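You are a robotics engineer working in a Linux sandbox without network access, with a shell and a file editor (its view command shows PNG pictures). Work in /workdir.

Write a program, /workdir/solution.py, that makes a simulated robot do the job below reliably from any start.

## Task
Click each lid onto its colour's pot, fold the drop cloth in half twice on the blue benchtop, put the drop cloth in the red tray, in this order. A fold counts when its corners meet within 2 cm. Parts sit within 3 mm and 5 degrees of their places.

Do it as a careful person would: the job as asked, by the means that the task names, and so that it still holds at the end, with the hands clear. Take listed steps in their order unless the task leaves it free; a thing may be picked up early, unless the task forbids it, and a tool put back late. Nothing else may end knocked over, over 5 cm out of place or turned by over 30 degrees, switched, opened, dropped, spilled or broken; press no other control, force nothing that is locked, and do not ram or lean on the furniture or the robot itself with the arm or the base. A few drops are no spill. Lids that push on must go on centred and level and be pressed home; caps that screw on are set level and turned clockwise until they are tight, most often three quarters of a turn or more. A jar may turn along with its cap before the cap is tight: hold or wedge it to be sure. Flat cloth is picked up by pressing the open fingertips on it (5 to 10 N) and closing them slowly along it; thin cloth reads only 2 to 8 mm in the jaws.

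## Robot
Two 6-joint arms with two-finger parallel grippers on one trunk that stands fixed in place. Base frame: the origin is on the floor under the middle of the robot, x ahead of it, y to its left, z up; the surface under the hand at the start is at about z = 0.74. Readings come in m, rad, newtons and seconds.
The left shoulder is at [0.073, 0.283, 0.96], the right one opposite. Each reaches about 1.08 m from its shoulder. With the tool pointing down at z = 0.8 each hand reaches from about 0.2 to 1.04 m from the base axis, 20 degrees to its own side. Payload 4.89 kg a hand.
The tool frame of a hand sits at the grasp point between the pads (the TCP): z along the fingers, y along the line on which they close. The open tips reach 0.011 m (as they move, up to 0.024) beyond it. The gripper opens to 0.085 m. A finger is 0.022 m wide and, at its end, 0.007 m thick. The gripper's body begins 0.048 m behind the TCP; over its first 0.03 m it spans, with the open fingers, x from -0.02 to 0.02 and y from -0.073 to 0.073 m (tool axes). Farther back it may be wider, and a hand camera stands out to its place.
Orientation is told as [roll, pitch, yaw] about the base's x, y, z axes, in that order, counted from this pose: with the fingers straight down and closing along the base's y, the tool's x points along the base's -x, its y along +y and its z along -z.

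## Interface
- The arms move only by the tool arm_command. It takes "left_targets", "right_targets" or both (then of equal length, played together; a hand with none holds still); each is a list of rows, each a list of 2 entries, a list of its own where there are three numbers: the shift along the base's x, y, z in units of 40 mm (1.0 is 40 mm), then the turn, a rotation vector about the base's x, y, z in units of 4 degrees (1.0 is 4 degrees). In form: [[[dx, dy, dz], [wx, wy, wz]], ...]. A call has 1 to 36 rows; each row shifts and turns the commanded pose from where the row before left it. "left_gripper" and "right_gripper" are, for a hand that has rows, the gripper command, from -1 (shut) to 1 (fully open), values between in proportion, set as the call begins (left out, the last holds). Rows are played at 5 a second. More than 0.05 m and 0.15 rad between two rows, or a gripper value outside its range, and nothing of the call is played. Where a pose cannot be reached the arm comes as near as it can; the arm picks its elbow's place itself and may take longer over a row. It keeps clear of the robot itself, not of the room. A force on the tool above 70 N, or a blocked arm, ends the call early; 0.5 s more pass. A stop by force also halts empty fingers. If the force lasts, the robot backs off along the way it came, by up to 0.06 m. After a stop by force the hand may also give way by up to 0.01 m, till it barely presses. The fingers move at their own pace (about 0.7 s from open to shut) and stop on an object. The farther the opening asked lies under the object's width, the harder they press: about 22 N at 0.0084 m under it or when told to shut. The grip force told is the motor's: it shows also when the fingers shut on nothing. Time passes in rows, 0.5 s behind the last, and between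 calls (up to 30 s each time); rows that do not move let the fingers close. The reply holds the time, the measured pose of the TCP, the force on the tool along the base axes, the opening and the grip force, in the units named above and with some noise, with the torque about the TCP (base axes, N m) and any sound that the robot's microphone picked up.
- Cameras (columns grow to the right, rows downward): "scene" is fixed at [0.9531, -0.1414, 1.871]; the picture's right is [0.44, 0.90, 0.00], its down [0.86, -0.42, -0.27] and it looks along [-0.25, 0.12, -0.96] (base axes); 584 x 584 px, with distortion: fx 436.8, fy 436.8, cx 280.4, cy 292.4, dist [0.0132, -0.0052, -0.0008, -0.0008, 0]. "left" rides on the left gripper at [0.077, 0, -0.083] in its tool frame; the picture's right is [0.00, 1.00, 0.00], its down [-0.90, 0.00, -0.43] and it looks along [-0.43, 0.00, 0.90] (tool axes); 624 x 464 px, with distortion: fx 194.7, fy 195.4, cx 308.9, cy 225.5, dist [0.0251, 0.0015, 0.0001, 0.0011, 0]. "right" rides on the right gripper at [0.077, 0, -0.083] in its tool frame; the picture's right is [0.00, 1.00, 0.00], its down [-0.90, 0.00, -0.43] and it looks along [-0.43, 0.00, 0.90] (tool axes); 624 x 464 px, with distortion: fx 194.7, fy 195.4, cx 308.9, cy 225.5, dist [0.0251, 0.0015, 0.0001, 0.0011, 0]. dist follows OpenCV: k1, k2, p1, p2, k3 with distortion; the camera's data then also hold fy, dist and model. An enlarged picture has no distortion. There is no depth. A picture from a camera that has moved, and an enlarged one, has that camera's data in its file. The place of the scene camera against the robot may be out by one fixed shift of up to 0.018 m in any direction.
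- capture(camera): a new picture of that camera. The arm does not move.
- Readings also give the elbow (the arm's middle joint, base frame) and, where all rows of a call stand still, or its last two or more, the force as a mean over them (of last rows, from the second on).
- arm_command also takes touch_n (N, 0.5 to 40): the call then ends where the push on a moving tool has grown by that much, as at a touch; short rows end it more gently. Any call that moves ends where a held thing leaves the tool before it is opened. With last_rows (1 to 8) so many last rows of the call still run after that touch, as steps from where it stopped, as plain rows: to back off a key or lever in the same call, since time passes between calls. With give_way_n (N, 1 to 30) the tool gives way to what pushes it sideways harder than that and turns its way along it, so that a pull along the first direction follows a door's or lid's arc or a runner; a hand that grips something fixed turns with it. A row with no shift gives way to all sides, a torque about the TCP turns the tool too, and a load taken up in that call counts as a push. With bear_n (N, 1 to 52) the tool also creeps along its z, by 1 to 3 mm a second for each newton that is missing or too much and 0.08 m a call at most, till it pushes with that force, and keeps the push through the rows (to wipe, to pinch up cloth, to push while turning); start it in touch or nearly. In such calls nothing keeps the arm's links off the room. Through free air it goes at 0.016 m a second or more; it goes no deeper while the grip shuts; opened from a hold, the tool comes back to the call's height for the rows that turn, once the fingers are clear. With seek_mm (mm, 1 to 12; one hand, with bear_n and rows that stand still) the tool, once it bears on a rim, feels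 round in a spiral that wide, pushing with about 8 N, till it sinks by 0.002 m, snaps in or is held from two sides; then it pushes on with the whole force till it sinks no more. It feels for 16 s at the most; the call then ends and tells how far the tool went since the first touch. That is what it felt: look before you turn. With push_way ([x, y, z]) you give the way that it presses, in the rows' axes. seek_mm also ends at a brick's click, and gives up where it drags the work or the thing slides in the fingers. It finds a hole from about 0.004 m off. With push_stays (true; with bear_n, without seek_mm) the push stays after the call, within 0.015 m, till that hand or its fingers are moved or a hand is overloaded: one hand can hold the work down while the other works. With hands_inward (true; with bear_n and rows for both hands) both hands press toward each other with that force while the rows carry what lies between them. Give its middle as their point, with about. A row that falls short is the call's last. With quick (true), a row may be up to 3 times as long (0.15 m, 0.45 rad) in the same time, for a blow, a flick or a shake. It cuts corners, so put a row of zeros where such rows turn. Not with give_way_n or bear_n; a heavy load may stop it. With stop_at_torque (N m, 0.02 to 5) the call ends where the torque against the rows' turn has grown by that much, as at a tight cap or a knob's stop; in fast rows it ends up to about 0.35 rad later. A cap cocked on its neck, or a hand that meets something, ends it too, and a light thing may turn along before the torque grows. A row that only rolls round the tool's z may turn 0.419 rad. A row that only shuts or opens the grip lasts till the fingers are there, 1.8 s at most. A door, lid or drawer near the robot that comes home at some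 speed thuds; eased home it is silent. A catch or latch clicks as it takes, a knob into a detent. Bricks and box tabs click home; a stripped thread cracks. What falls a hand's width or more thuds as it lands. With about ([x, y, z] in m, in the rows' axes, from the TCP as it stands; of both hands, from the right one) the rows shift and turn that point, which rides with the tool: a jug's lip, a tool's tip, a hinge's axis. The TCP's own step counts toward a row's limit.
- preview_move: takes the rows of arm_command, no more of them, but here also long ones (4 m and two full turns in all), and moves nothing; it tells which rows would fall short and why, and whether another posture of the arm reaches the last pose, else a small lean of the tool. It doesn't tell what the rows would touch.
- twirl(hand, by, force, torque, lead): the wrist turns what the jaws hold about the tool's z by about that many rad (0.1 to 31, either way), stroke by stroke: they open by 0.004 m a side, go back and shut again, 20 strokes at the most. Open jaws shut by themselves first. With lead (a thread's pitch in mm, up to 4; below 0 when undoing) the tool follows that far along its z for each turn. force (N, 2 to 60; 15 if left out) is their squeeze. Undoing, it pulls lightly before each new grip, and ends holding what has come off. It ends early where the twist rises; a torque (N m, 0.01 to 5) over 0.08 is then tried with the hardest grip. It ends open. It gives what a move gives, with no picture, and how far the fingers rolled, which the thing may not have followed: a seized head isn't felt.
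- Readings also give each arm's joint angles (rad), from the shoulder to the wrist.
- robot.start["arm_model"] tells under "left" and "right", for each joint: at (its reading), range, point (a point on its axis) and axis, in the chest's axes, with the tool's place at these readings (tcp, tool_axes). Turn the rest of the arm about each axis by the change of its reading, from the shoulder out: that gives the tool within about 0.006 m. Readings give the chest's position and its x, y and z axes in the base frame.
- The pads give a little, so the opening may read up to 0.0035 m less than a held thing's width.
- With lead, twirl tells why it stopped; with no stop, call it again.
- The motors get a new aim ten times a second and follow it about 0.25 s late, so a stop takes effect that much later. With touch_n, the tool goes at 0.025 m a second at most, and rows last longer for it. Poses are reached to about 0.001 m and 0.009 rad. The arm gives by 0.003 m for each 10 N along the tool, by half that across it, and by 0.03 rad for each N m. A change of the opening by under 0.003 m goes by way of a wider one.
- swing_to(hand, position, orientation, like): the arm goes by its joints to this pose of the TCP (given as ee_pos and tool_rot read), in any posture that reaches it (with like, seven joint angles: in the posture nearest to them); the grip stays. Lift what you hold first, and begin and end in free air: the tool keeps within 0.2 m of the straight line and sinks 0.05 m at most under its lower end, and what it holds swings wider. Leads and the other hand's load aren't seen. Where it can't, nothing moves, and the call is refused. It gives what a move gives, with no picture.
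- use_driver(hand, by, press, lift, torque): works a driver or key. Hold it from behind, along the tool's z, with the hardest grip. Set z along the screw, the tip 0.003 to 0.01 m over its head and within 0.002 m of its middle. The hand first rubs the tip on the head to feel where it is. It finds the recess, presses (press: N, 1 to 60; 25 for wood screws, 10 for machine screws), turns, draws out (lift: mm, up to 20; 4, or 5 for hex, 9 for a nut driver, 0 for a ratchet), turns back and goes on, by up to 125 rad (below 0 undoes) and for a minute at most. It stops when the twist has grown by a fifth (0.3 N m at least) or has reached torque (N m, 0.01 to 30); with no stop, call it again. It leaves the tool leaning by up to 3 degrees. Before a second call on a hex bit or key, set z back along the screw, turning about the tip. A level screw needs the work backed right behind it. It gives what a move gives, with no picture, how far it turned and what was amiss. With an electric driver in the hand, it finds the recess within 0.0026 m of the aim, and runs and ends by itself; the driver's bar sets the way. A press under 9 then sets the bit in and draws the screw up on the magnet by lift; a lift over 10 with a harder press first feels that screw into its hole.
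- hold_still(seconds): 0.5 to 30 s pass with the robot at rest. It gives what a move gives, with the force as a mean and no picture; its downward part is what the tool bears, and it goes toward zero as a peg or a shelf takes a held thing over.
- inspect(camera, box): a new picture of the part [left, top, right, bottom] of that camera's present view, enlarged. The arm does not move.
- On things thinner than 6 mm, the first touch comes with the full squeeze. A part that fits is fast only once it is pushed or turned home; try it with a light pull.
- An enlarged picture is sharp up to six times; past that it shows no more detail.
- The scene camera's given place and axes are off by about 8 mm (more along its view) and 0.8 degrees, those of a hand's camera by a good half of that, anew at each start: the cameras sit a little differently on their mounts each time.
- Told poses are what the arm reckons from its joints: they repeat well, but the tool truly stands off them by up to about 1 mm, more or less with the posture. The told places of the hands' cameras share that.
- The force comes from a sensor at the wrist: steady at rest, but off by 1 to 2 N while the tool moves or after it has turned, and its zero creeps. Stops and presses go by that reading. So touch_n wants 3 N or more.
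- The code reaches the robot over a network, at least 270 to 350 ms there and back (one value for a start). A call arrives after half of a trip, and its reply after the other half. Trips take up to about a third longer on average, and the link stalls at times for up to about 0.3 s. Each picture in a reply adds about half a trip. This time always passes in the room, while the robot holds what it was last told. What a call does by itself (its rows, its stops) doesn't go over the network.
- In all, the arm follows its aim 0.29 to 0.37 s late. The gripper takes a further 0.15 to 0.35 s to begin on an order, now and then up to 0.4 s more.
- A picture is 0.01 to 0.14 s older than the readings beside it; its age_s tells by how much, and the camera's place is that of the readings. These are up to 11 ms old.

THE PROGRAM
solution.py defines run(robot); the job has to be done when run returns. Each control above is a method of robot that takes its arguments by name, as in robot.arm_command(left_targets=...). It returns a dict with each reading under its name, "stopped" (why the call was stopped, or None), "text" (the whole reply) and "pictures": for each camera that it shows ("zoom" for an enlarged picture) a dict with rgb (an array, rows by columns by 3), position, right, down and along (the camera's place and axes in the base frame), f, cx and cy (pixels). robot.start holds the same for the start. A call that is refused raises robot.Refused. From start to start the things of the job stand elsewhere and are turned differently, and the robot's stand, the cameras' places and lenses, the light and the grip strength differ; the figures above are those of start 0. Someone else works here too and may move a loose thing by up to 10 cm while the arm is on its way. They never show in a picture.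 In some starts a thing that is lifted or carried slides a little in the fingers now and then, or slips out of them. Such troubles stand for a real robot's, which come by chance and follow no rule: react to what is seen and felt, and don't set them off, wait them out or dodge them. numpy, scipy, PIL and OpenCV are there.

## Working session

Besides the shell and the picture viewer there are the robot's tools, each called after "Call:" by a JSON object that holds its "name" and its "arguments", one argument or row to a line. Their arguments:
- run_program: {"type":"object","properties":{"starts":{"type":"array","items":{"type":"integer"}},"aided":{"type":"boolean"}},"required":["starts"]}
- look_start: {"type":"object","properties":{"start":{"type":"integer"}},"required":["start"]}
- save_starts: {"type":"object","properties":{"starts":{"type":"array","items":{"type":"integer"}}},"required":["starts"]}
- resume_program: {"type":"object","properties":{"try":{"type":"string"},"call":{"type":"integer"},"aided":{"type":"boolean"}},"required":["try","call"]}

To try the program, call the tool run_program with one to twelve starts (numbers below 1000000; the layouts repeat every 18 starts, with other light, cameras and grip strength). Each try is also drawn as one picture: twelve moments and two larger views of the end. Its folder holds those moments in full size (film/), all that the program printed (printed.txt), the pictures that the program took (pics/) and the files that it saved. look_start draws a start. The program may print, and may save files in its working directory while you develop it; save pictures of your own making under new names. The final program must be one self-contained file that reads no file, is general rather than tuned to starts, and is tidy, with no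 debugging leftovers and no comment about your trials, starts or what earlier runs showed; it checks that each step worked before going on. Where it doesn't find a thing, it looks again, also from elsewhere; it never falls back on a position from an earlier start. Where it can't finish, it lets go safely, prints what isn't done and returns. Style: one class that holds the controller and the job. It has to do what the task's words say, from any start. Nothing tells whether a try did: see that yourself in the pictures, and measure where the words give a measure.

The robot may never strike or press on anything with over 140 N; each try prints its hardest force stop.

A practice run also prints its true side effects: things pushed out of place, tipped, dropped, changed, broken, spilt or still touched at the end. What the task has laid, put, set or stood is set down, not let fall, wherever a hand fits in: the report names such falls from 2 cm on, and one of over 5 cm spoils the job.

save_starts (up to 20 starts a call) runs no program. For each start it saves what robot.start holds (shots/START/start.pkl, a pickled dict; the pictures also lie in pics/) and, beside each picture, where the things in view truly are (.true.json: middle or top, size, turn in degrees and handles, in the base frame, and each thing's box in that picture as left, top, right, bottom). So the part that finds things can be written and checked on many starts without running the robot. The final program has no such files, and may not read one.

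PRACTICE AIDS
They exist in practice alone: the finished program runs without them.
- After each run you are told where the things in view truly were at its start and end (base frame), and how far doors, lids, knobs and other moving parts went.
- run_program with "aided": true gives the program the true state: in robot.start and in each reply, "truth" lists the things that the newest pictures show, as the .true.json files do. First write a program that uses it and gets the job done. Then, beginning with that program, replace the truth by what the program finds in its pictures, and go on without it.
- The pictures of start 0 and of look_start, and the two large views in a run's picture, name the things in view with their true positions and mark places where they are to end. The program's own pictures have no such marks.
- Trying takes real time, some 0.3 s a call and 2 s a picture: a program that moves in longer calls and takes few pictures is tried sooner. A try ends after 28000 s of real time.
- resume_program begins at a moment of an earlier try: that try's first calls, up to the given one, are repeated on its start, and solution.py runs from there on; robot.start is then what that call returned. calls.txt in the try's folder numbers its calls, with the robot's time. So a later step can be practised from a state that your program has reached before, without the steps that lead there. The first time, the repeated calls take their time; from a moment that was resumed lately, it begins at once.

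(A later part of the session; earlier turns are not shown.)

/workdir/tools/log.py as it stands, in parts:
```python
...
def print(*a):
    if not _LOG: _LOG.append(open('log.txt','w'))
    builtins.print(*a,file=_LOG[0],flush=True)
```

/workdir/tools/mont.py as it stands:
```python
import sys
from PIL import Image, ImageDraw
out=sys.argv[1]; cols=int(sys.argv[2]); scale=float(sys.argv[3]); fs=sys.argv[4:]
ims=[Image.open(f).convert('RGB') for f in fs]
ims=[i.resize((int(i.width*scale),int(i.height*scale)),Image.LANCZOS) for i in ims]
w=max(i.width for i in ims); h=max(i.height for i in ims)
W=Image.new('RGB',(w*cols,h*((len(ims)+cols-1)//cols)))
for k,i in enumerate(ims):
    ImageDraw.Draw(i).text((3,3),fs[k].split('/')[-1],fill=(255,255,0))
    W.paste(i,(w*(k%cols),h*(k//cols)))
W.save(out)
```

Call:
{"name": "run_program", "arguments": {
  "starts": [5018,5019,5020,5021,5022,5023,5024,5025,5026,5027,5028,5029]
}}

```text
start 5018: the program ran to its end; ended at 434 s after 233 calls; force stops 0; side effects: none; picture: runs/086_start5018/film.png
truly, at the start (base frame, m): red pot lid middle [0.742, 0.259, 0.746], turned 114.0 degrees; orange pot lid middle [0.763, 0.097, 0.746], turned 101.0 degrees; yellow pot lid middle [0.658, 0.442, 0.746], turned -97.0 degrees; green pot lid middle [0.741, 0.189, 0.746], turned 13.0 degrees; blue pot lid middle [0.64, 0.093, 0.746], turned 123.0 degrees; purple pot lid middle [0.65, 0.207, 0.746], turned 177.0 degrees; pink pot lid middle [0.733, 0.358, 0.746], turned -9.0 degrees; black pot lid middle [0.659, 0.317, 0.746], turned -163.0 degrees; drop cloth middle [0.826, -0.143, 0.741], its own corners [[0.664, 0.045, 0.741], [0.69, -0.351, 0.741], [0.987, -0.328, 0.741], [0.96, 0.059, 0.741]], 100%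 lying open; blue benchtop top [0.935, -0.1, 0.74], turned 0.0 degrees; cloth tray top [0.842, -0.507, 0.744], turned -88.0 degrees; paint pot set middle [0.865, 0.235, 0.758], turned -90.0 degrees
truly, at the end (base frame, m): red pot lid middle [0.838, 0.321, 0.774], turned 154.0 degrees; orange pot lid middle [0.838, 0.261, 0.774], turned 101.0 degrees; yellow pot lid middle [0.839, 0.201, 0.774], turned -97.0 degrees; green pot lid middle [0.839, 0.141, 0.774], turned 14.0 degrees; blue pot lid middle [0.898, 0.321, 0.774], turned 123.0 degrees; purple pot lid middle [0.898, 0.261, 0.774], turned 177.0 degrees; pink pot lid middle [0.899, 0.201, 0.774], turned -8.0 degrees; black pot lid middle [0.899, 0.141, 0.774], turned -162.0 degrees; drop cloth middle [0.842, -0.504, 0.748], its own corners [[0.745, -0.433, 0.751], [0.752, -0.426, 0.746], [0.748, -0.431, 0.745], [0.753, -0.43, 0.753]], 26% lying open; blue benchtop top [0.935, -0.1, 0.74], turned 0.0 degrees; cloth tray top [0.842, -0.507, 0.744], turned -88.0 degrees
The lids are on, and the cloth lies folded twice in the tray.

start 5019: the program ran to its end; ended at 482 s after 256 calls; force stops 0; side effects: none; picture: runs/086_start5019/film.png
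truly, at the start (base frame, m): red pot lid middle [0.674, 0.118, 0.746], turned 93.0 degrees; orange pot lid middle [0.615, 0.143, 0.746], turned -4.0 degrees; yellow pot lid middle [0.648, 0.213, 0.746], turned -69.0 degrees; green pot lid middle [0.607, 0.009, 0.746], turned 169.0 degrees; blue pot lid middle [0.76, 0.204, 0.746], turned 113.0 degrees; purple pot lid middle [0.744, 0.104, 0.746], turned 33.0 degrees; pink pot lid middle [0.685, 0.421, 0.746], turned 78.0 degrees; black pot lid middle [0.701, 0.3, 0.746], turned 46.0 degrees; drop cloth middle [0.809, -0.193, 0.741], its own corners [[0.642, -0.009, 0.741], [0.678, -0.404, 0.741], [0.974, -0.374, 0.741], [0.938, 0.013, 0.741]], 100% lying open; blue benchtop top [0.935, -0.15, 0.74], turned 0.0 degrees; cloth tray top [0.853, -0.557, 0.744], turned -88.0 degrees; paint pot set middle [0.865, 0.185, 0.758], turned -90.0 degrees
truly, at the end (base frame, m): red pot lid middle [0.833, 0.273, 0.774], turned 94.0 degrees; orange pot lid middle [0.833, 0.213, 0.774], turned -4.0 degrees; yellow pot lid middle [0.834, 0.153, 0.774], turned -69.0 degrees; green pot lid middle [0.834, 0.093, 0.774], turned 169.0 degrees; blue pot lid middle [0.893, 0.273, 0.774], turned 113.0 degrees; purple pot lid middle [0.893, 0.213, 0.774], turned 33.0 degrees; pink pot lid middle [0.894, 0.153, 0.774], turned 82.0 degrees; black pot lid middle [0.894, 0.093, 0.774], turned 46.0 degrees; drop cloth middle [0.841, -0.554, 0.747], its own corners [[0.747, -0.479, 0.751], [0.75, -0.477, 0.745], [0.747, -0.485, 0.745], [0.751, -0.48, 0.753]], 26% lying open; blue benchtop top [0.935, -0.15, 0.74], turned 0.0 degrees; cloth tray top [0.853, -0.557, 0.744], turned -88.0 degrees
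The lids are on, and the cloth lies folded twice in the tray.

start 5020: the program ran to its end; ended at 457 s after 234 calls; force stops 0; side effects: none; picture: runs/086_start5020/film.png
truly, at the start (base frame, m): red pot lid middle [0.755, 0.17, 0.746], turned 15.0 degrees; orange pot lid middle [0.613, 0.212, 0.746], turned -37.0 degrees; yellow pot lid middle [0.673, 0.071, 0.746], turned -12.0 degrees; green pot lid middle [0.853, 0.376, 0.746], turned 32.0 degrees; blue pot lid middle [0.65, 0.139, 0.746], turned -169.0 degrees; purple pot lid middle [0.747, 0.067, 0.746], turned 25.0 degrees; pink pot lid middle [0.677, 0.398, 0.746], turned 114.0 degrees; black pot lid middle [0.771, 0.346, 0.746], turned 65.0 degrees; drop cloth middle [0.784, -0.201, 0.741], its own corners [[0.62, -0.014, 0.741], [0.65, -0.41, 0.741], [0.946, -0.384, 0.741], [0.917, 0.002, 0.741]], 100% lying open; blue benchtop top [0.935, -0.15, 0.74], turned 0.0 degrees; cloth tray top [0.762, -0.546, 0.744], turned -91.0 degrees; paint pot set middle [0.865, 0.185, 0.758], turned -90.0 degrees
truly, at the end (base frame, m): red pot lid middle [0.835, 0.277, 0.774], turned 14.0 degrees; orange pot lid middle [0.835, 0.217, 0.774], turned -37.0 degrees; yellow pot lid middle [0.835, 0.157, 0.774], turned -12.0 degrees; green pot lid middle [0.835, 0.097, 0.774], turned 32.0 degrees; blue pot lid middle [0.895, 0.277, 0.774], turned -169.0 degrees; purple pot lid middle [0.895, 0.217, 0.774], turned 26.0 degrees; pink pot lid middle [0.895, 0.157, 0.774], turned 113.0 degrees; black pot lid middle [0.895, 0.097, 0.774], turned 74.0 degrees; drop cloth middle [0.76, -0.535, 0.747], its own corners [[0.664, -0.461, 0.748], [0.665, -0.463, 0.747], [0.665, -0.467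, 0.745], [0.669, -0.462, 0.751]], 26% lying open; blue benchtop top [0.935, -0.15, 0.74], turned 0.0 degrees; cloth tray top [0.763, -0.546, 0.744], turned -91.0 degrees; red tray middle [0.763, -0.546, 0.755], turned -91.0 degrees
The lids are on, and the cloth lies folded twice in the tray.

start 5021: the program ran to its end; ended at 476 s after 242 calls; force stops 0; side effects: none; picture: runs/086_start5021/film.png
truly, at the start (base frame, m): red pot lid middle [0.703, 0.392, 0.746], turned -44.0 degrees; orange pot lid middle [0.669, 0.252, 0.746], turned 4.0 degrees; yellow pot lid middle [0.617, 0.329, 0.746], turned 27.0 degrees; green pot lid middle [0.866, 0.49, 0.746], turned 170.0 degrees; blue pot lid middle [0.617, 0.458, 0.746], turned 9.0 degrees; purple pot lid middle [0.61, 0.232, 0.746], turned -93.0 degrees; pink pot lid middle [0.695, 0.148, 0.746], turned -22.0 degrees; black pot lid middle [0.688, 0.321, 0.746], turned 22.0 degrees; drop cloth middle [0.86, -0.08, 0.741], its own corners [[0.703, 0.113, 0.741], [0.718, -0.284, 0.741], [1.015, -0.269, 0.741], [1.0, 0.118, 0.741]], 100% lying open; blue benchtop top [0.935, -0.05, 0.74], turned 0.0 degrees; cloth tray top [0.788, -0.458, 0.744], turned -91.0 degrees; paint pot set middle [0.865, 0.285, 0.758], turned -90.0 degrees
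truly, at the end (base frame, m): red pot lid middle [0.836, 0.373, 0.774], turned -44.0 degrees; orange pot lid middle [0.836, 0.313, 0.774], turned -20.0 degrees; yellow pot lid middle [0.836, 0.253, 0.774], turned 26.0 degrees; green pot lid middle [0.835, 0.193, 0.774], turned 169.0 degrees; blue pot lid middle [0.896, 0.373, 0.774], turned 7.0 degrees; purple pot lid middle [0.896, 0.313, 0.774], turned -93.0 degrees; pink pot lid middle [0.896, 0.253, 0.774], turned 8.0 degrees; black pot lid middle [0.895, 0.193, 0.774], turned 22.0 degrees; drop cloth middle [0.785, -0.46, 0.748], its own corners [[0.687, -0.392, 0.751], [0.695, -0.382, 0.746], [0.692, -0.388, 0.745], [0.693, -0.389, 0.754]], 26% lying open; blue benchtop top [0.935, -0.05, 0.74], turned 0.0 degrees; cloth tray top [0.788, -0.458, 0.744], turned -91.0 degrees
The lids are on, and the cloth lies folded twice in the tray.

start 5022: the program ran to its end; ended at 488 s after 242 calls; force stops 0; side effects: none; picture: runs/086_start5022/film.png
truly, at the start (base frame, m): red pot lid middle [0.819, 0.471, 0.746], turned -1.0 degrees; orange pot lid middle [0.697, 0.293, 0.746], turned 41.0 degrees; yellow pot lid middle [0.697, 0.366, 0.746], turned -90.0 degrees; green pot lid middle [0.643, 0.457, 0.746], turned 13.0 degrees; blue pot lid middle [0.675, 0.161, 0.746], turned -11.0 degrees; purple pot lid middle [0.75, 0.219, 0.746], turned -176.0 degrees; pink pot lid middle [0.603, 0.186, 0.746], turned -2.0 degrees; black pot lid middle [0.613, 0.299, 0.746], turned 55.0 degrees; drop cloth middle [0.773, -0.071, 0.741], its own corners [[0.633, 0.135, 0.741], [0.614, -0.262, 0.741], [0.911, -0.273, 0.741], [0.93, 0.115, 0.741]], 100% lying open; blue benchtop top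 [0.935, -0.05, 0.74], turned 0.0 degrees; cloth tray top [0.765, -0.428, 0.744], turned -79.0 degrees; paint pot set middle [0.865, 0.285, 0.758], turned -90.0 degrees
truly, at the end (base frame, m): red pot lid middle [0.836, 0.375, 0.774], turned -1.0 degrees; orange pot lid middle [0.836, 0.315, 0.774], turned 41.0 degrees; yellow pot lid middle [0.835, 0.255, 0.774], turned -78.0 degrees; green pot lid middle [0.835, 0.195, 0.774], turned 13.0 degrees; blue pot lid middle [0.896, 0.374, 0.774], turned -91.0 degrees; purple pot lid middle [0.896, 0.314, 0.774], turned -176.0 degrees; pink pot lid middle [0.895, 0.254, 0.774], turned -3.0 degrees; black pot lid middle [0.895, 0.194, 0.774], turned 55.0 degrees; drop cloth middle [0.759, -0.42, 0.747], its own corners [[0.651, -0.369, 0.749], [0.652, -0.367, 0.746], [0.652, -0.371, 0.745], [0.655, -0.369, 0.752]], 26% lying open; blue benchtop top [0.935, -0.05, 0.74], turned 0.0 degrees; cloth tray top [0.765, -0.428, 0.744], turned -79.0 degrees
The lids are on, and the cloth lies folded twice in the tray.

start 5023: the program ran to its end; ended at 448 s after 233 calls; force stops 0; side effects: none; picture: runs/086_start5023/film.png
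truly, at the start (base frame, m): red pot lid middle [0.741, 0.264, 0.746], turned 4.0 degrees; orange pot lid middle [0.611, 0.209, 0.746], turned -29.0 degrees; yellow pot lid middle [0.692, 0.331, 0.746], turned -31.0 degrees; green pot lid middle [0.667, 0.42, 0.746], turned -95.0 degrees; blue pot lid middle [0.74, 0.511, 0.746], turned -67.0 degrees; purple pot lid middle [0.765, 0.349, 0.746], turned -170.0 degrees; pink pot lid middle [0.822, 0.455, 0.746], turned 171.0 degrees; black pot lid middle [0.596, 0.325, 0.746], turned -121.0 degrees; drop cloth middle [0.79, -0.09, 0.741], its own corners [[0.638, 0.107, 0.741], [0.643, -0.29, 0.741], [0.94, -0.283, 0.741], [0.935, 0.105, 0.741]], 100% lying open; blue benchtop top [0.935, -0.05, 0.74], turned 0.0 degrees; cloth tray top [0.901, -0.447, 0.744], turned -88.0 degrees; paint pot set middle [0.865, 0.285, 0.758], turned -90.0 degrees
truly, at the end (base frame, m): red pot lid middle [0.838, 0.382, 0.774], turned 3.0 degrees; orange pot lid middle [0.838, 0.322, 0.774], turned -29.0 degrees; yellow pot lid middle [0.837, 0.262, 0.774], turned -31.0 degrees; green pot lid middle [0.837, 0.202, 0.774], turned -96.0 degrees; blue pot lid middle [0.898, 0.382, 0.774], turned -68.0 degrees; purple pot lid middle [0.898, 0.322, 0.774], turned -170.0 degrees; pink pot lid middle [0.897, 0.262, 0.774], turned -140.0 degrees; black pot lid middle [0.897, 0.202, 0.774], turned -122.0 degrees; drop cloth middle [0.895, -0.438, 0.748], its own corners [[0.801, -0.363, 0.748], [0.8, -0.365, 0.746], [0.799, -0.371, 0.745], [0.8, -0.375, 0.75]], 26% lying open; blue benchtop top [0.935, -0.05, 0.74], turned 0.0 degrees; cloth tray top [0.901, -0.447, 0.744], turned -88.0 degrees
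The lids are on, and the cloth lies folded twice in the tray.

start 5024: the program ran to its end; ended at 457 s after 244 calls; force stops 0; side effects: none; picture: runs/086_start5024/film.png
truly, at the start (base frame, m): red pot lid middle [0.639, 0.242, 0.746], turned -157.0 degrees; orange pot lid middle [0.628, 0.095, 0.746], turned -38.0 degrees; yellow pot lid middle [0.73, 0.422, 0.746], turned 99.0 degrees; green pot lid middle [0.717, 0.207, 0.746], turned -4.0 degrees; blue pot lid middle [0.673, 0.307, 0.746], turned 178.0 degrees; purple pot lid middle [0.757, 0.108, 0.746], turned 43.0 degrees; pink pot lid middle [0.751, 0.289, 0.746], turned -94.0 degrees; black pot lid middle [0.608, 0.177, 0.746], turned 8.0 degrees; drop cloth middle [0.8, -0.178, 0.741], its own corners [[0.637, 0.01, 0.741], [0.665, -0.386, 0.741], [0.961, -0.362, 0.741], [0.934, 0.024, 0.741]], 100% lying open; blue benchtop top [0.935, -0.15, 0.74], turned 0.0 degrees; cloth tray top [0.89, -0.566, 0.744], turned -109.0 degrees; paint pot set middle [0.865, 0.185, 0.758], turned -90.0 degrees
truly, at the end (base frame, m): red pot lid middle [0.834, 0.277, 0.774], turned -167.0 degrees; orange pot lid middle [0.834, 0.217, 0.774], turned -38.0 degrees; yellow pot lid middle [0.834, 0.157, 0.774], turned 100.0 degrees; green pot lid middle [0.833, 0.097, 0.774], turned -3.0 degrees; blue pot lid middle [0.894, 0.276, 0.774], turned 178.0 degrees; purple pot lid middle [0.894, 0.216, 0.774], turned 43.0 degrees; pink pot lid middle [0.894, 0.156, 0.774], turned -94.0 degrees; black pot lid middle [0.893, 0.096, 0.774], turned 8.0 degrees; drop cloth middle [0.889, -0.559, 0.747], its own corners [[0.82, -0.461, 0.749], [0.822, -0.46, 0.746], [0.823, -0.463, 0.745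], [0.826, -0.462, 0.752]], 26% lying open; blue benchtop top [0.935, -0.15, 0.74], turned 0.0 degrees; cloth tray top [0.89, -0.566, 0.744], turned -109.0 degrees
The lids are on, and the cloth lies folded twice in the tray.

start 5025: the program ran to its end; ended at 531 s after 269 calls; force stops 0; side effects: none; picture: runs/086_start5025/film.png
truly, at the start (base frame, m): red pot lid middle [0.689, 0.402, 0.746], turned 82.0 degrees; orange pot lid middle [0.714, 0.278, 0.746], turned -178.0 degrees; yellow pot lid middle [0.73, 0.563, 0.746], turned 91.0 degrees; green pot lid middle [0.81, 0.42, 0.746], turned 16.0 degrees; blue pot lid middle [0.893, 0.595, 0.746], turned 149.0 degrees; purple pot lid middle [0.81, 0.294, 0.746], turned 0.0 degrees; pink pot lid middle [0.78, 0.498, 0.746], turned -158.0 degrees; black pot lid middle [0.658, 0.166, 0.746], turned 108.0 degrees; drop cloth middle [0.863, 0.008, 0.741], its own corners [[0.706, 0.201, 0.741], [0.721, -0.196, 0.741], [1.018, -0.181, 0.741], [1.003, 0.206, 0.741]], 100% lying open; blue benchtop top [0.985, 0.05, 0.74], turned 0.0 degrees; cloth tray top [0.959, -0.366, 0.744], turned -94.0 degrees
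truly, at the end (base frame, m): red pot lid middle [0.894, 0.471, 0.774], turned 82.0 degrees; orange pot lid middle [0.894, 0.411, 0.774], turned -177.0 degrees; yellow pot lid middle [0.895, 0.351, 0.774], turned 90.0 degrees; green pot lid middle [0.895, 0.291, 0.774], turned 15.0 degrees; blue pot lid middle [0.954, 0.472, 0.774], turned 150.0 degrees; purple pot lid middle [0.954, 0.412, 0.774], turned 0.0 degrees; pink pot lid middle [0.955, 0.352, 0.774], turned -154.0 degrees; black pot lid middle [0.955, 0.292, 0.774], turned 107.0 degrees; drop cloth middle [0.957, -0.364, 0.748], its own corners [[0.869, -0.29, 0.749], [0.864, -0.285, 0.747], [0.862, -0.287, 0.745], [0.872, -0.293, 0.751]], 26% lying open; blue benchtop top [0.985, 0.05, 0.74], turned 0.0 degrees; cloth tray top [0.959, -0.366, 0.744], turned -94.0 degrees
The lids are on, and the cloth lies folded twice in the tray.

start 5026: the program ran to its end; ended at 470 s after 246 calls; force stops 0; side effects: none; picture: runs/086_start5026/film.png
truly, at the start (base frame, m): red pot lid middle [0.662, -0.08, 0.746], turned 175.0 degrees; orange pot lid middle [0.764, 0.048, 0.746], turned -22.0 degrees; yellow pot lid middle [0.69, 0.306, 0.746], turned -178.0 degrees; green pot lid middle [0.752, 0.407, 0.746], turned 5.0 degrees; blue pot lid middle [0.789, 0.262, 0.746], turned -117.0 degrees; purple pot lid middle [0.78, 0.122, 0.746], turned -44.0 degrees; pink pot lid middle [0.715, 0.149, 0.746], turned -86.0 degrees; black pot lid middle [0.646, 0.145, 0.746], turned 93.0 degrees; drop cloth middle [0.864, -0.172, 0.741], its own corners [[0.701, 0.016, 0.741], [0.728, -0.38, 0.741], [1.025, -0.356, 0.741], [0.998, 0.031, 0.741]], 100% lying open; blue benchtop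 top [0.985, -0.15, 0.74], turned 0.0 degrees; cloth tray top [0.792, -0.543, 0.744], turned -86.0 degrees; red tray middle [0.792, -0.543, 0.755], turned -86.0 degrees
truly, at the end (base frame, m): red pot lid middle [0.884, 0.275, 0.774], turned 175.0 degrees; orange pot lid middle [0.884, 0.215, 0.774], turned 58.0 degrees; yellow pot lid middle [0.884, 0.155, 0.774], turned -177.0 degrees; green pot lid middle [0.885, 0.095, 0.774], turned 5.0 degrees; blue pot lid middle [0.944, 0.275, 0.774], turned -117.0 degrees; purple pot lid middle [0.944, 0.215, 0.774], turned -47.0 degrees; pink pot lid middle [0.944, 0.155, 0.774], turned -86.0 degrees; black pot lid middle [0.945, 0.095, 0.774], turned 94.0 degrees; drop cloth middle [0.786, -0.536, 0.748], its own corners [[0.686, -0.469, 0.748], [0.686, -0.47, 0.747], [0.687, -0.473, 0.745], [0.687, -0.48, 0.75]], 26% lying open; blue benchtop top [0.985, -0.15, 0.74], turned 0.0 degrees; cloth tray top [0.792, -0.543, 0.744], turned -86.0 degrees
The lids are on, and the cloth lies folded twice in the tray.

start 5027: the program ran to its end; ended at 460 s after 233 calls; force stops 0; side effects: none; picture: runs/086_start5027/film.png
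truly, at the start (base frame, m): red pot lid middle [0.696, 0.315, 0.746], turned 10.0 degrees; orange pot lid middle [0.708, 0.169, 0.746], turned -164.0 degrees; yellow pot lid middle [0.767, 0.398, 0.746], turned -180.0 degrees; green pot lid middle [0.868, 0.454, 0.746], turned -116.0 degrees; blue pot lid middle [0.638, 0.214, 0.746], turned -34.0 degrees; purple pot lid middle [0.635, 0.136, 0.746], turned 88.0 degrees; pink pot lid middle [0.643, 0.423, 0.746], turned 16.0 degrees; black pot lid middle [0.629, 0.296, 0.746], turned 21.0 degrees; drop cloth middle [0.819, -0.074, 0.741], its own corners [[0.667, 0.123, 0.741], [0.672, -0.274, 0.741], [0.969, -0.267, 0.741], [0.964, 0.121, 0.741]], 99% lying open; blue benchtop top [0.935, -0.05, 0.74], turned 0.0 degrees; cloth tray top [0.815, -0.475, 0.744], turned -100.0 degrees; paint pot set middle [0.865, 0.285, 0.758], turned -90.0 degrees
truly, at the end (base frame, m): red pot lid middle [0.835, 0.378, 0.774], turned 10.0 degrees; orange pot lid middle [0.835, 0.318, 0.774], turned -113.0 degrees; yellow pot lid middle [0.835, 0.258, 0.774], turned -179.0 degrees; green pot lid middle [0.835, 0.198, 0.774], turned -36.0 degrees; blue pot lid middle [0.895, 0.378, 0.774], turned -33.0 degrees; purple pot lid middle [0.895, 0.318, 0.774], turned 88.0 degrees; pink pot lid middle [0.895, 0.258, 0.774], turned 17.0 degrees; black pot lid middle [0.895, 0.198, 0.774], turned 21.0 degrees; drop cloth middle [0.811, -0.469, 0.747], its own corners [[0.726, -0.385, 0.748], [0.729, -0.382, 0.747], [0.728, -0.385, 0.745], [0.731, -0.386, 0.751]], 26% lying open; blue benchtop top [0.935, -0.05, 0.74], turned 0.0 degrees; cloth tray top [0.815, -0.475, 0.744], turned -100.0 degrees
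The lids are on, and the cloth lies folded twice in the tray.

start 5028: the program ran to its end; ended at 461 s after 236 calls; force stops 0; side effects: none; picture: runs/086_start5028/film.png
truly, at the start (base frame, m): red pot lid middle [0.958, 0.501, 0.746], turned -121.0 degrees; orange pot lid middle [0.794, 0.367, 0.746], turned 89.0 degrees; yellow pot lid middle [0.735, 0.36, 0.746], turned 92.0 degrees; green pot lid middle [0.788, 0.285, 0.746], turned -145.0 degrees; blue pot lid middle [0.789, 0.167, 0.746], turned 76.0 degrees; purple pot lid middle [0.708, 0.227, 0.746], turned -22.0 degrees; pink pot lid middle [0.785, 0.428, 0.746], turned -6.0 degrees; black pot lid middle [0.662, 0.347, 0.746], turned 48.0 degrees; drop cloth middle [0.903, -0.096, 0.741], its own corners [[0.735, 0.087, 0.741], [0.773, -0.308, 0.741], [1.069, -0.276, 0.741], [1.031, 0.11, 0.741]], 100% lying open; blue benchtop top [0.985, -0.05, 0.74], turned 0.0 degrees; cloth tray top [0.873, -0.472, 0.744], turned -88.0 degrees
truly, at the end (base frame, m): red pot lid middle [0.885, 0.375, 0.774], turned -121.0 degrees; orange pot lid middle [0.885, 0.315, 0.774], turned 39.0 degrees; yellow pot lid middle [0.886, 0.255, 0.774], turned 92.0 degrees; green pot lid middle [0.886, 0.195, 0.774], turned -145.0 degrees; blue pot lid middle [0.945, 0.375, 0.774], turned 77.0 degrees; purple pot lid middle [0.945, 0.315, 0.774], turned -24.0 degrees; pink pot lid middle [0.946, 0.255, 0.774], turned -6.0 degrees; black pot lid middle [0.946, 0.195, 0.774], turned 49.0 degrees; drop cloth middle [0.864, -0.468, 0.747], its own corners [[0.766, -0.402, 0.748], [0.767, -0.399, 0.746], [0.767, -0.403, 0.745], [0.769, -0.406, 0.752]], 26% lying open; blue benchtop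 top [0.985, -0.05, 0.74], turned 0.0 degrees; cloth tray top [0.873, -0.472, 0.744], turned -88.0 degrees
The lids are on, and the cloth lies folded twice in the tray.

start 5029: the program ran to its end; ended at 530 s after 259 calls; force stops 0; side effects: none; picture: runs/086_start5029/film.png
truly, at the start (base frame, m): red pot lid middle [0.851, 0.255, 0.746], turned -33.0 degrees; orange pot lid middle [0.722, 0.448, 0.746], turned -126.0 degrees; yellow pot lid middle [0.737, 0.597, 0.746], turned -170.0 degrees; green pot lid middle [0.84, 0.377, 0.746], turned 168.0 degrees; blue pot lid middle [0.778, 0.25, 0.746], turned -9.0 degrees; purple pot lid middle [0.713, 0.27, 0.746], turned 172.0 degrees; pink pot lid middle [0.854, 0.442, 0.746], turned -5.0 degrees; black pot lid middle [0.805, 0.559, 0.746], turned -32.0 degrees; drop cloth middle [0.882, 0.008, 0.741], its own corners [[0.717, 0.194, 0.741], [0.749, -0.202, 0.741], [1.045, -0.174, 0.741], [1.013, 0.212, 0.741]], 100% lying open; blue benchtop top [1.035, 0.05, 0.74], turned 0.0 degrees; cloth tray top [0.92, -0.372, 0.744], turned -107.0 degrees
truly, at the end (base frame, m): red pot lid middle [0.935, 0.472, 0.774], turned -32.0 degrees; orange pot lid middle [0.936, 0.412, 0.774], turned -126.0 degrees; yellow pot lid middle [0.937, 0.352, 0.774], turned -169.0 degrees; green pot lid middle [0.937, 0.292, 0.774], turned 138.0 degrees; blue pot lid middle [0.995, 0.473, 0.774], turned -10.0 degrees; purple pot lid middle [0.996, 0.413, 0.774], turned 172.0 degrees; pink pot lid middle [0.997, 0.353, 0.774], turned -5.0 degrees; black pot lid middle [0.997, 0.293, 0.774], turned -32.0 degrees; drop cloth middle [0.92, -0.366, 0.747], its own corners [[0.85, -0.27, 0.75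], [0.853, -0.267, 0.747], [0.851, -0.27, 0.745], [0.855, -0.271, 0.752]], 26% lying open; blue benchtop top [1.035, 0.05, 0.74], turned 0.0 degrees; cloth tray top [0.92, -0.372, 0.744], turned -107.0 degrees
The lids are on, and the cloth lies folded twice in the tray.
```

```bash
cd /workdir && cat > /tmp/gaps.py <<'EOF'
import numpy as np, itertools
C={5018:[[0.745,-0.433,0.751],[0.752,-0.426,0.746],[0.748,-0.431,0.745],[0.753,-0.43,0.753]],
5019:[[0.747,-0.479,0.751],[0.75,-0.477,0.745],[0.747,-0.485,0.745],[0.751,-0.48,0.753]],
5020:[[0.664,-0.461,0.748],[0.665,-0.463,0.747],[0.665,-0.467,0.745],[0.669,-0.462,0.751]],
5021:[[0.687,-0.392,0.751],[0.695,-0.382,0.746],[0.692,-0.388,0.745],[0.693,-0.389,0.754]],
5022:[[0.651,-0.369,0.749],[0.652,-0.367,0.746],[0.652,-0.371,0.745],[0.655,-0.369,0.752]],
5023:[[0.801,-0.363,0.748],[0.8,-0.365,0.746],[0.799,-0.371,0.745],[0.8,-0.375,0.75]],
5024:[[0.82,-0.461,0.749],[0.822,-0.46,0.746],[0.823,-0.463,0.745],[0.826,-0.462,0.752]],
5025:[[0.869,-0.29,0.749],[0.864,-0.285,0.747],[0.862,-0.287,0.745],[0.872,-0.293,0.751]],
5026:[[0.686,-0.469,0.748],[0.686,-0.47,0.747],[0.687,-0.473,0.745],[0.687,-0.48,0.75]],
5027:[[0.726,-0.385,0.748],[0.729,-0.382,0.747],[0.728,-0.385,0.745],[0.731,-0.386,0.751]],
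5028:[[0.766,-0.402,0.748],[0.767,-0.399,0.746],[0.767,-0.403,0.745],[0.769,-0.406,0.752]],
5029:[[0.85,-0.27,0.75],[0.853,-0.267,0.747],[0.851,-0.27,0.745],[0.855,-0.271,0.752]]}
for s,c in C.items():
    c=np.array(c); print(s, round(1000*max(np.linalg.norm(a-b) for a,b in itertools.combinations(c,2)),1),'mm')
EOF
./py /tmp/gaps.py
for d in runs/085_* runs/086_*; do echo "== $d: $(cat $d/printed.txt | tr '\n' '|')"; done
ls runs/086_start5025; head -c 900 runs/086_start5025/calls.txt
./py tools/mont.py /tmp/m.png 5 0.5 $(for d in runs/085_* runs/086_*; do ls $d/pics/*zoom.png | tail -1; done)
```

```text
5018 11.1 mm
5019 10.2 mm
5020 8.8 mm
5021 13.7 mm
5022 7.9 mm
5023 12.2 mm
5024 7.7 mm
5025 13.1 mm
5026 11.2 mm
5027 6.8 mm
5028 9.4 mm
5029 8.1 mm
== runs/085_start4007: The lids are on, and the cloth lies folded twice in the tray.|
== runs/085_start4017: The lids are on, and the cloth lies folded twice in the tray.|
== runs/085_start5012: The lids are on, and the cloth lies folded twice in the tray.|
== runs/085_start5013: Looking again, since a lid slipped out of the fingers.|The lids are on, and the cloth lies folded twice in the tray.|
== runs/085_start5014: Looking again, since a lid slipped out of the fingers.|The lids are on, and the cloth lies folded twice in the tray.|
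== runs/085_start5015: The lids are on, and the cloth lies folded twice in the tray.|
== runs/085_start5016: The lids are on, and the cloth lies folded twice in the tray.|
== runs/085_start5017: The lids are on, and the cloth lies folded twice in the tray.|
== runs/086_start5018: The lids are on, and the cloth lies folded twice in the tray.|
== runs/086_start5019: The lids are on, and the cloth lies folded twice in the tray.|
== runs/086_start5020: The lids are on, and the cloth lies folded twice in the tray.|
== runs/086_start5021: The lids are on, and the cloth lies folded twice in the tray.|
== runs/086_start5022: The lids are on, and the cloth lies folded twice in the tray.|
== runs/086_start5023: The lids are on, and the cloth lies folded twice in the tray.|
== runs/086_start5024: The lids are on, and the cloth lies folded twice in the tray.|
== runs/086_start5025: The lids are on, and the cloth lies folded twice in the tray.|
== runs/086_start5026: The lids are on, and the cloth lies folded twice in the tray.|
== runs/086_start5027: The lids are on, and the cloth lies folded twice in the tray.|
== runs/086_start5028: The lids are on, and the cloth lies folded twice in the tray.|
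== runs/086_start5029: The lids are on, and the cloth lies folded twice in the tray.|
calls.txt
film
film.png
pics
printed.txt
solution.py
1 4.1 s arm_command
2 4.5 s capture
3 5.0 s capture
4 5.7 s inspect
5 6.2 s preview_move
6 11.8 s arm_command
7 12.2 s inspect
8 12.8 s preview_move
9 16.2 s arm_command
10 16.6 s inspect
11 17.1 s preview_move
12 20.5 s arm_command
13 20.9 s inspect
14 25.9 s arm_command
15 26.2 s preview_move
16 32.1 s arm_command
17 32.4 s inspect
18 33.0 s preview_move
19 36.4 s arm_command
20 36.8 s inspect
21 37.3 s preview_move
22 40.7 s arm_command
23 41.1 s inspect
24 46.3 s arm_command
25 47.6 s capture
26 48.2 s capture
27 48.9 s capture
28 49.4 s inspect
29 50.0 s inspect
30 50.9 s preview_move
31 55.5 s arm_command
32 55.8 s inspect
33 57.4 s arm_command
34 60.0 s arm_command
35 61.9 s arm_command
36 65.2 s arm_command
37 65.6 s inspect
38 67.4 s arm_command
39 70.4 s arm_command
40 73.4 s arm_command
41 75.0 s arm_command
42 76.4 s arm_command
43 76.8 s preview_move
44 79.8 s arm_command
45
```

```bash
cd /workdir && for d in runs/085_* runs/086_*; do echo "== $d  clicks: $(grep -ci click $d/calls.txt)"; grep -inE "thud|left the|leaves|slip|fell|lost|block|refus" $d/calls.txt | cut -c1-260; done; ls tools
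```

```text
== runs/085_start4007  clicks: 0
== runs/085_start4017  clicks: 0
== runs/085_start5012  clicks: 0
== runs/085_start5013  clicks: 0
== runs/085_start5014  clicks: 0
== runs/085_start5015  clicks: 0
== runs/085_start5016  clicks: 0
== runs/085_start5017  clicks: 0
== runs/086_start5018  clicks: 0
== runs/086_start5019  clicks: 0
== runs/086_start5020  clicks: 0
== runs/086_start5021  clicks: 0
== runs/086_start5022  clicks: 0
== runs/086_start5023  clicks: 0
== runs/086_start5024  clicks: 0
== runs/086_start5025  clicks: 0
== runs/086_start5026  clicks: 0
== runs/086_start5027  clicks: 0
== runs/086_start5028  clicks: 0
== runs/086_start5029  clicks: 0
base0.py
bt.py
cl.py
dev.py
e1.py
e10.py
e11.py
e12.py
e13.py
e14.py
e2.py
e3.py
e4.py
e5.py
e6.py
e7.py
e8.py
e9.py
f2.py
layouts.py
log.py
mont.py
off.py
pr.sh
queue.json
reach.py
res.sh
sel.py
sl.sh
sl2.sh
st.py
st2.py
sum.sh
tr.py
x0.py
x1.py
x2.py
x3.py
x4.py
x5.py
x6.py
x7.py
x8.py
x9.py
y1.py
y2.py
y3.py
```

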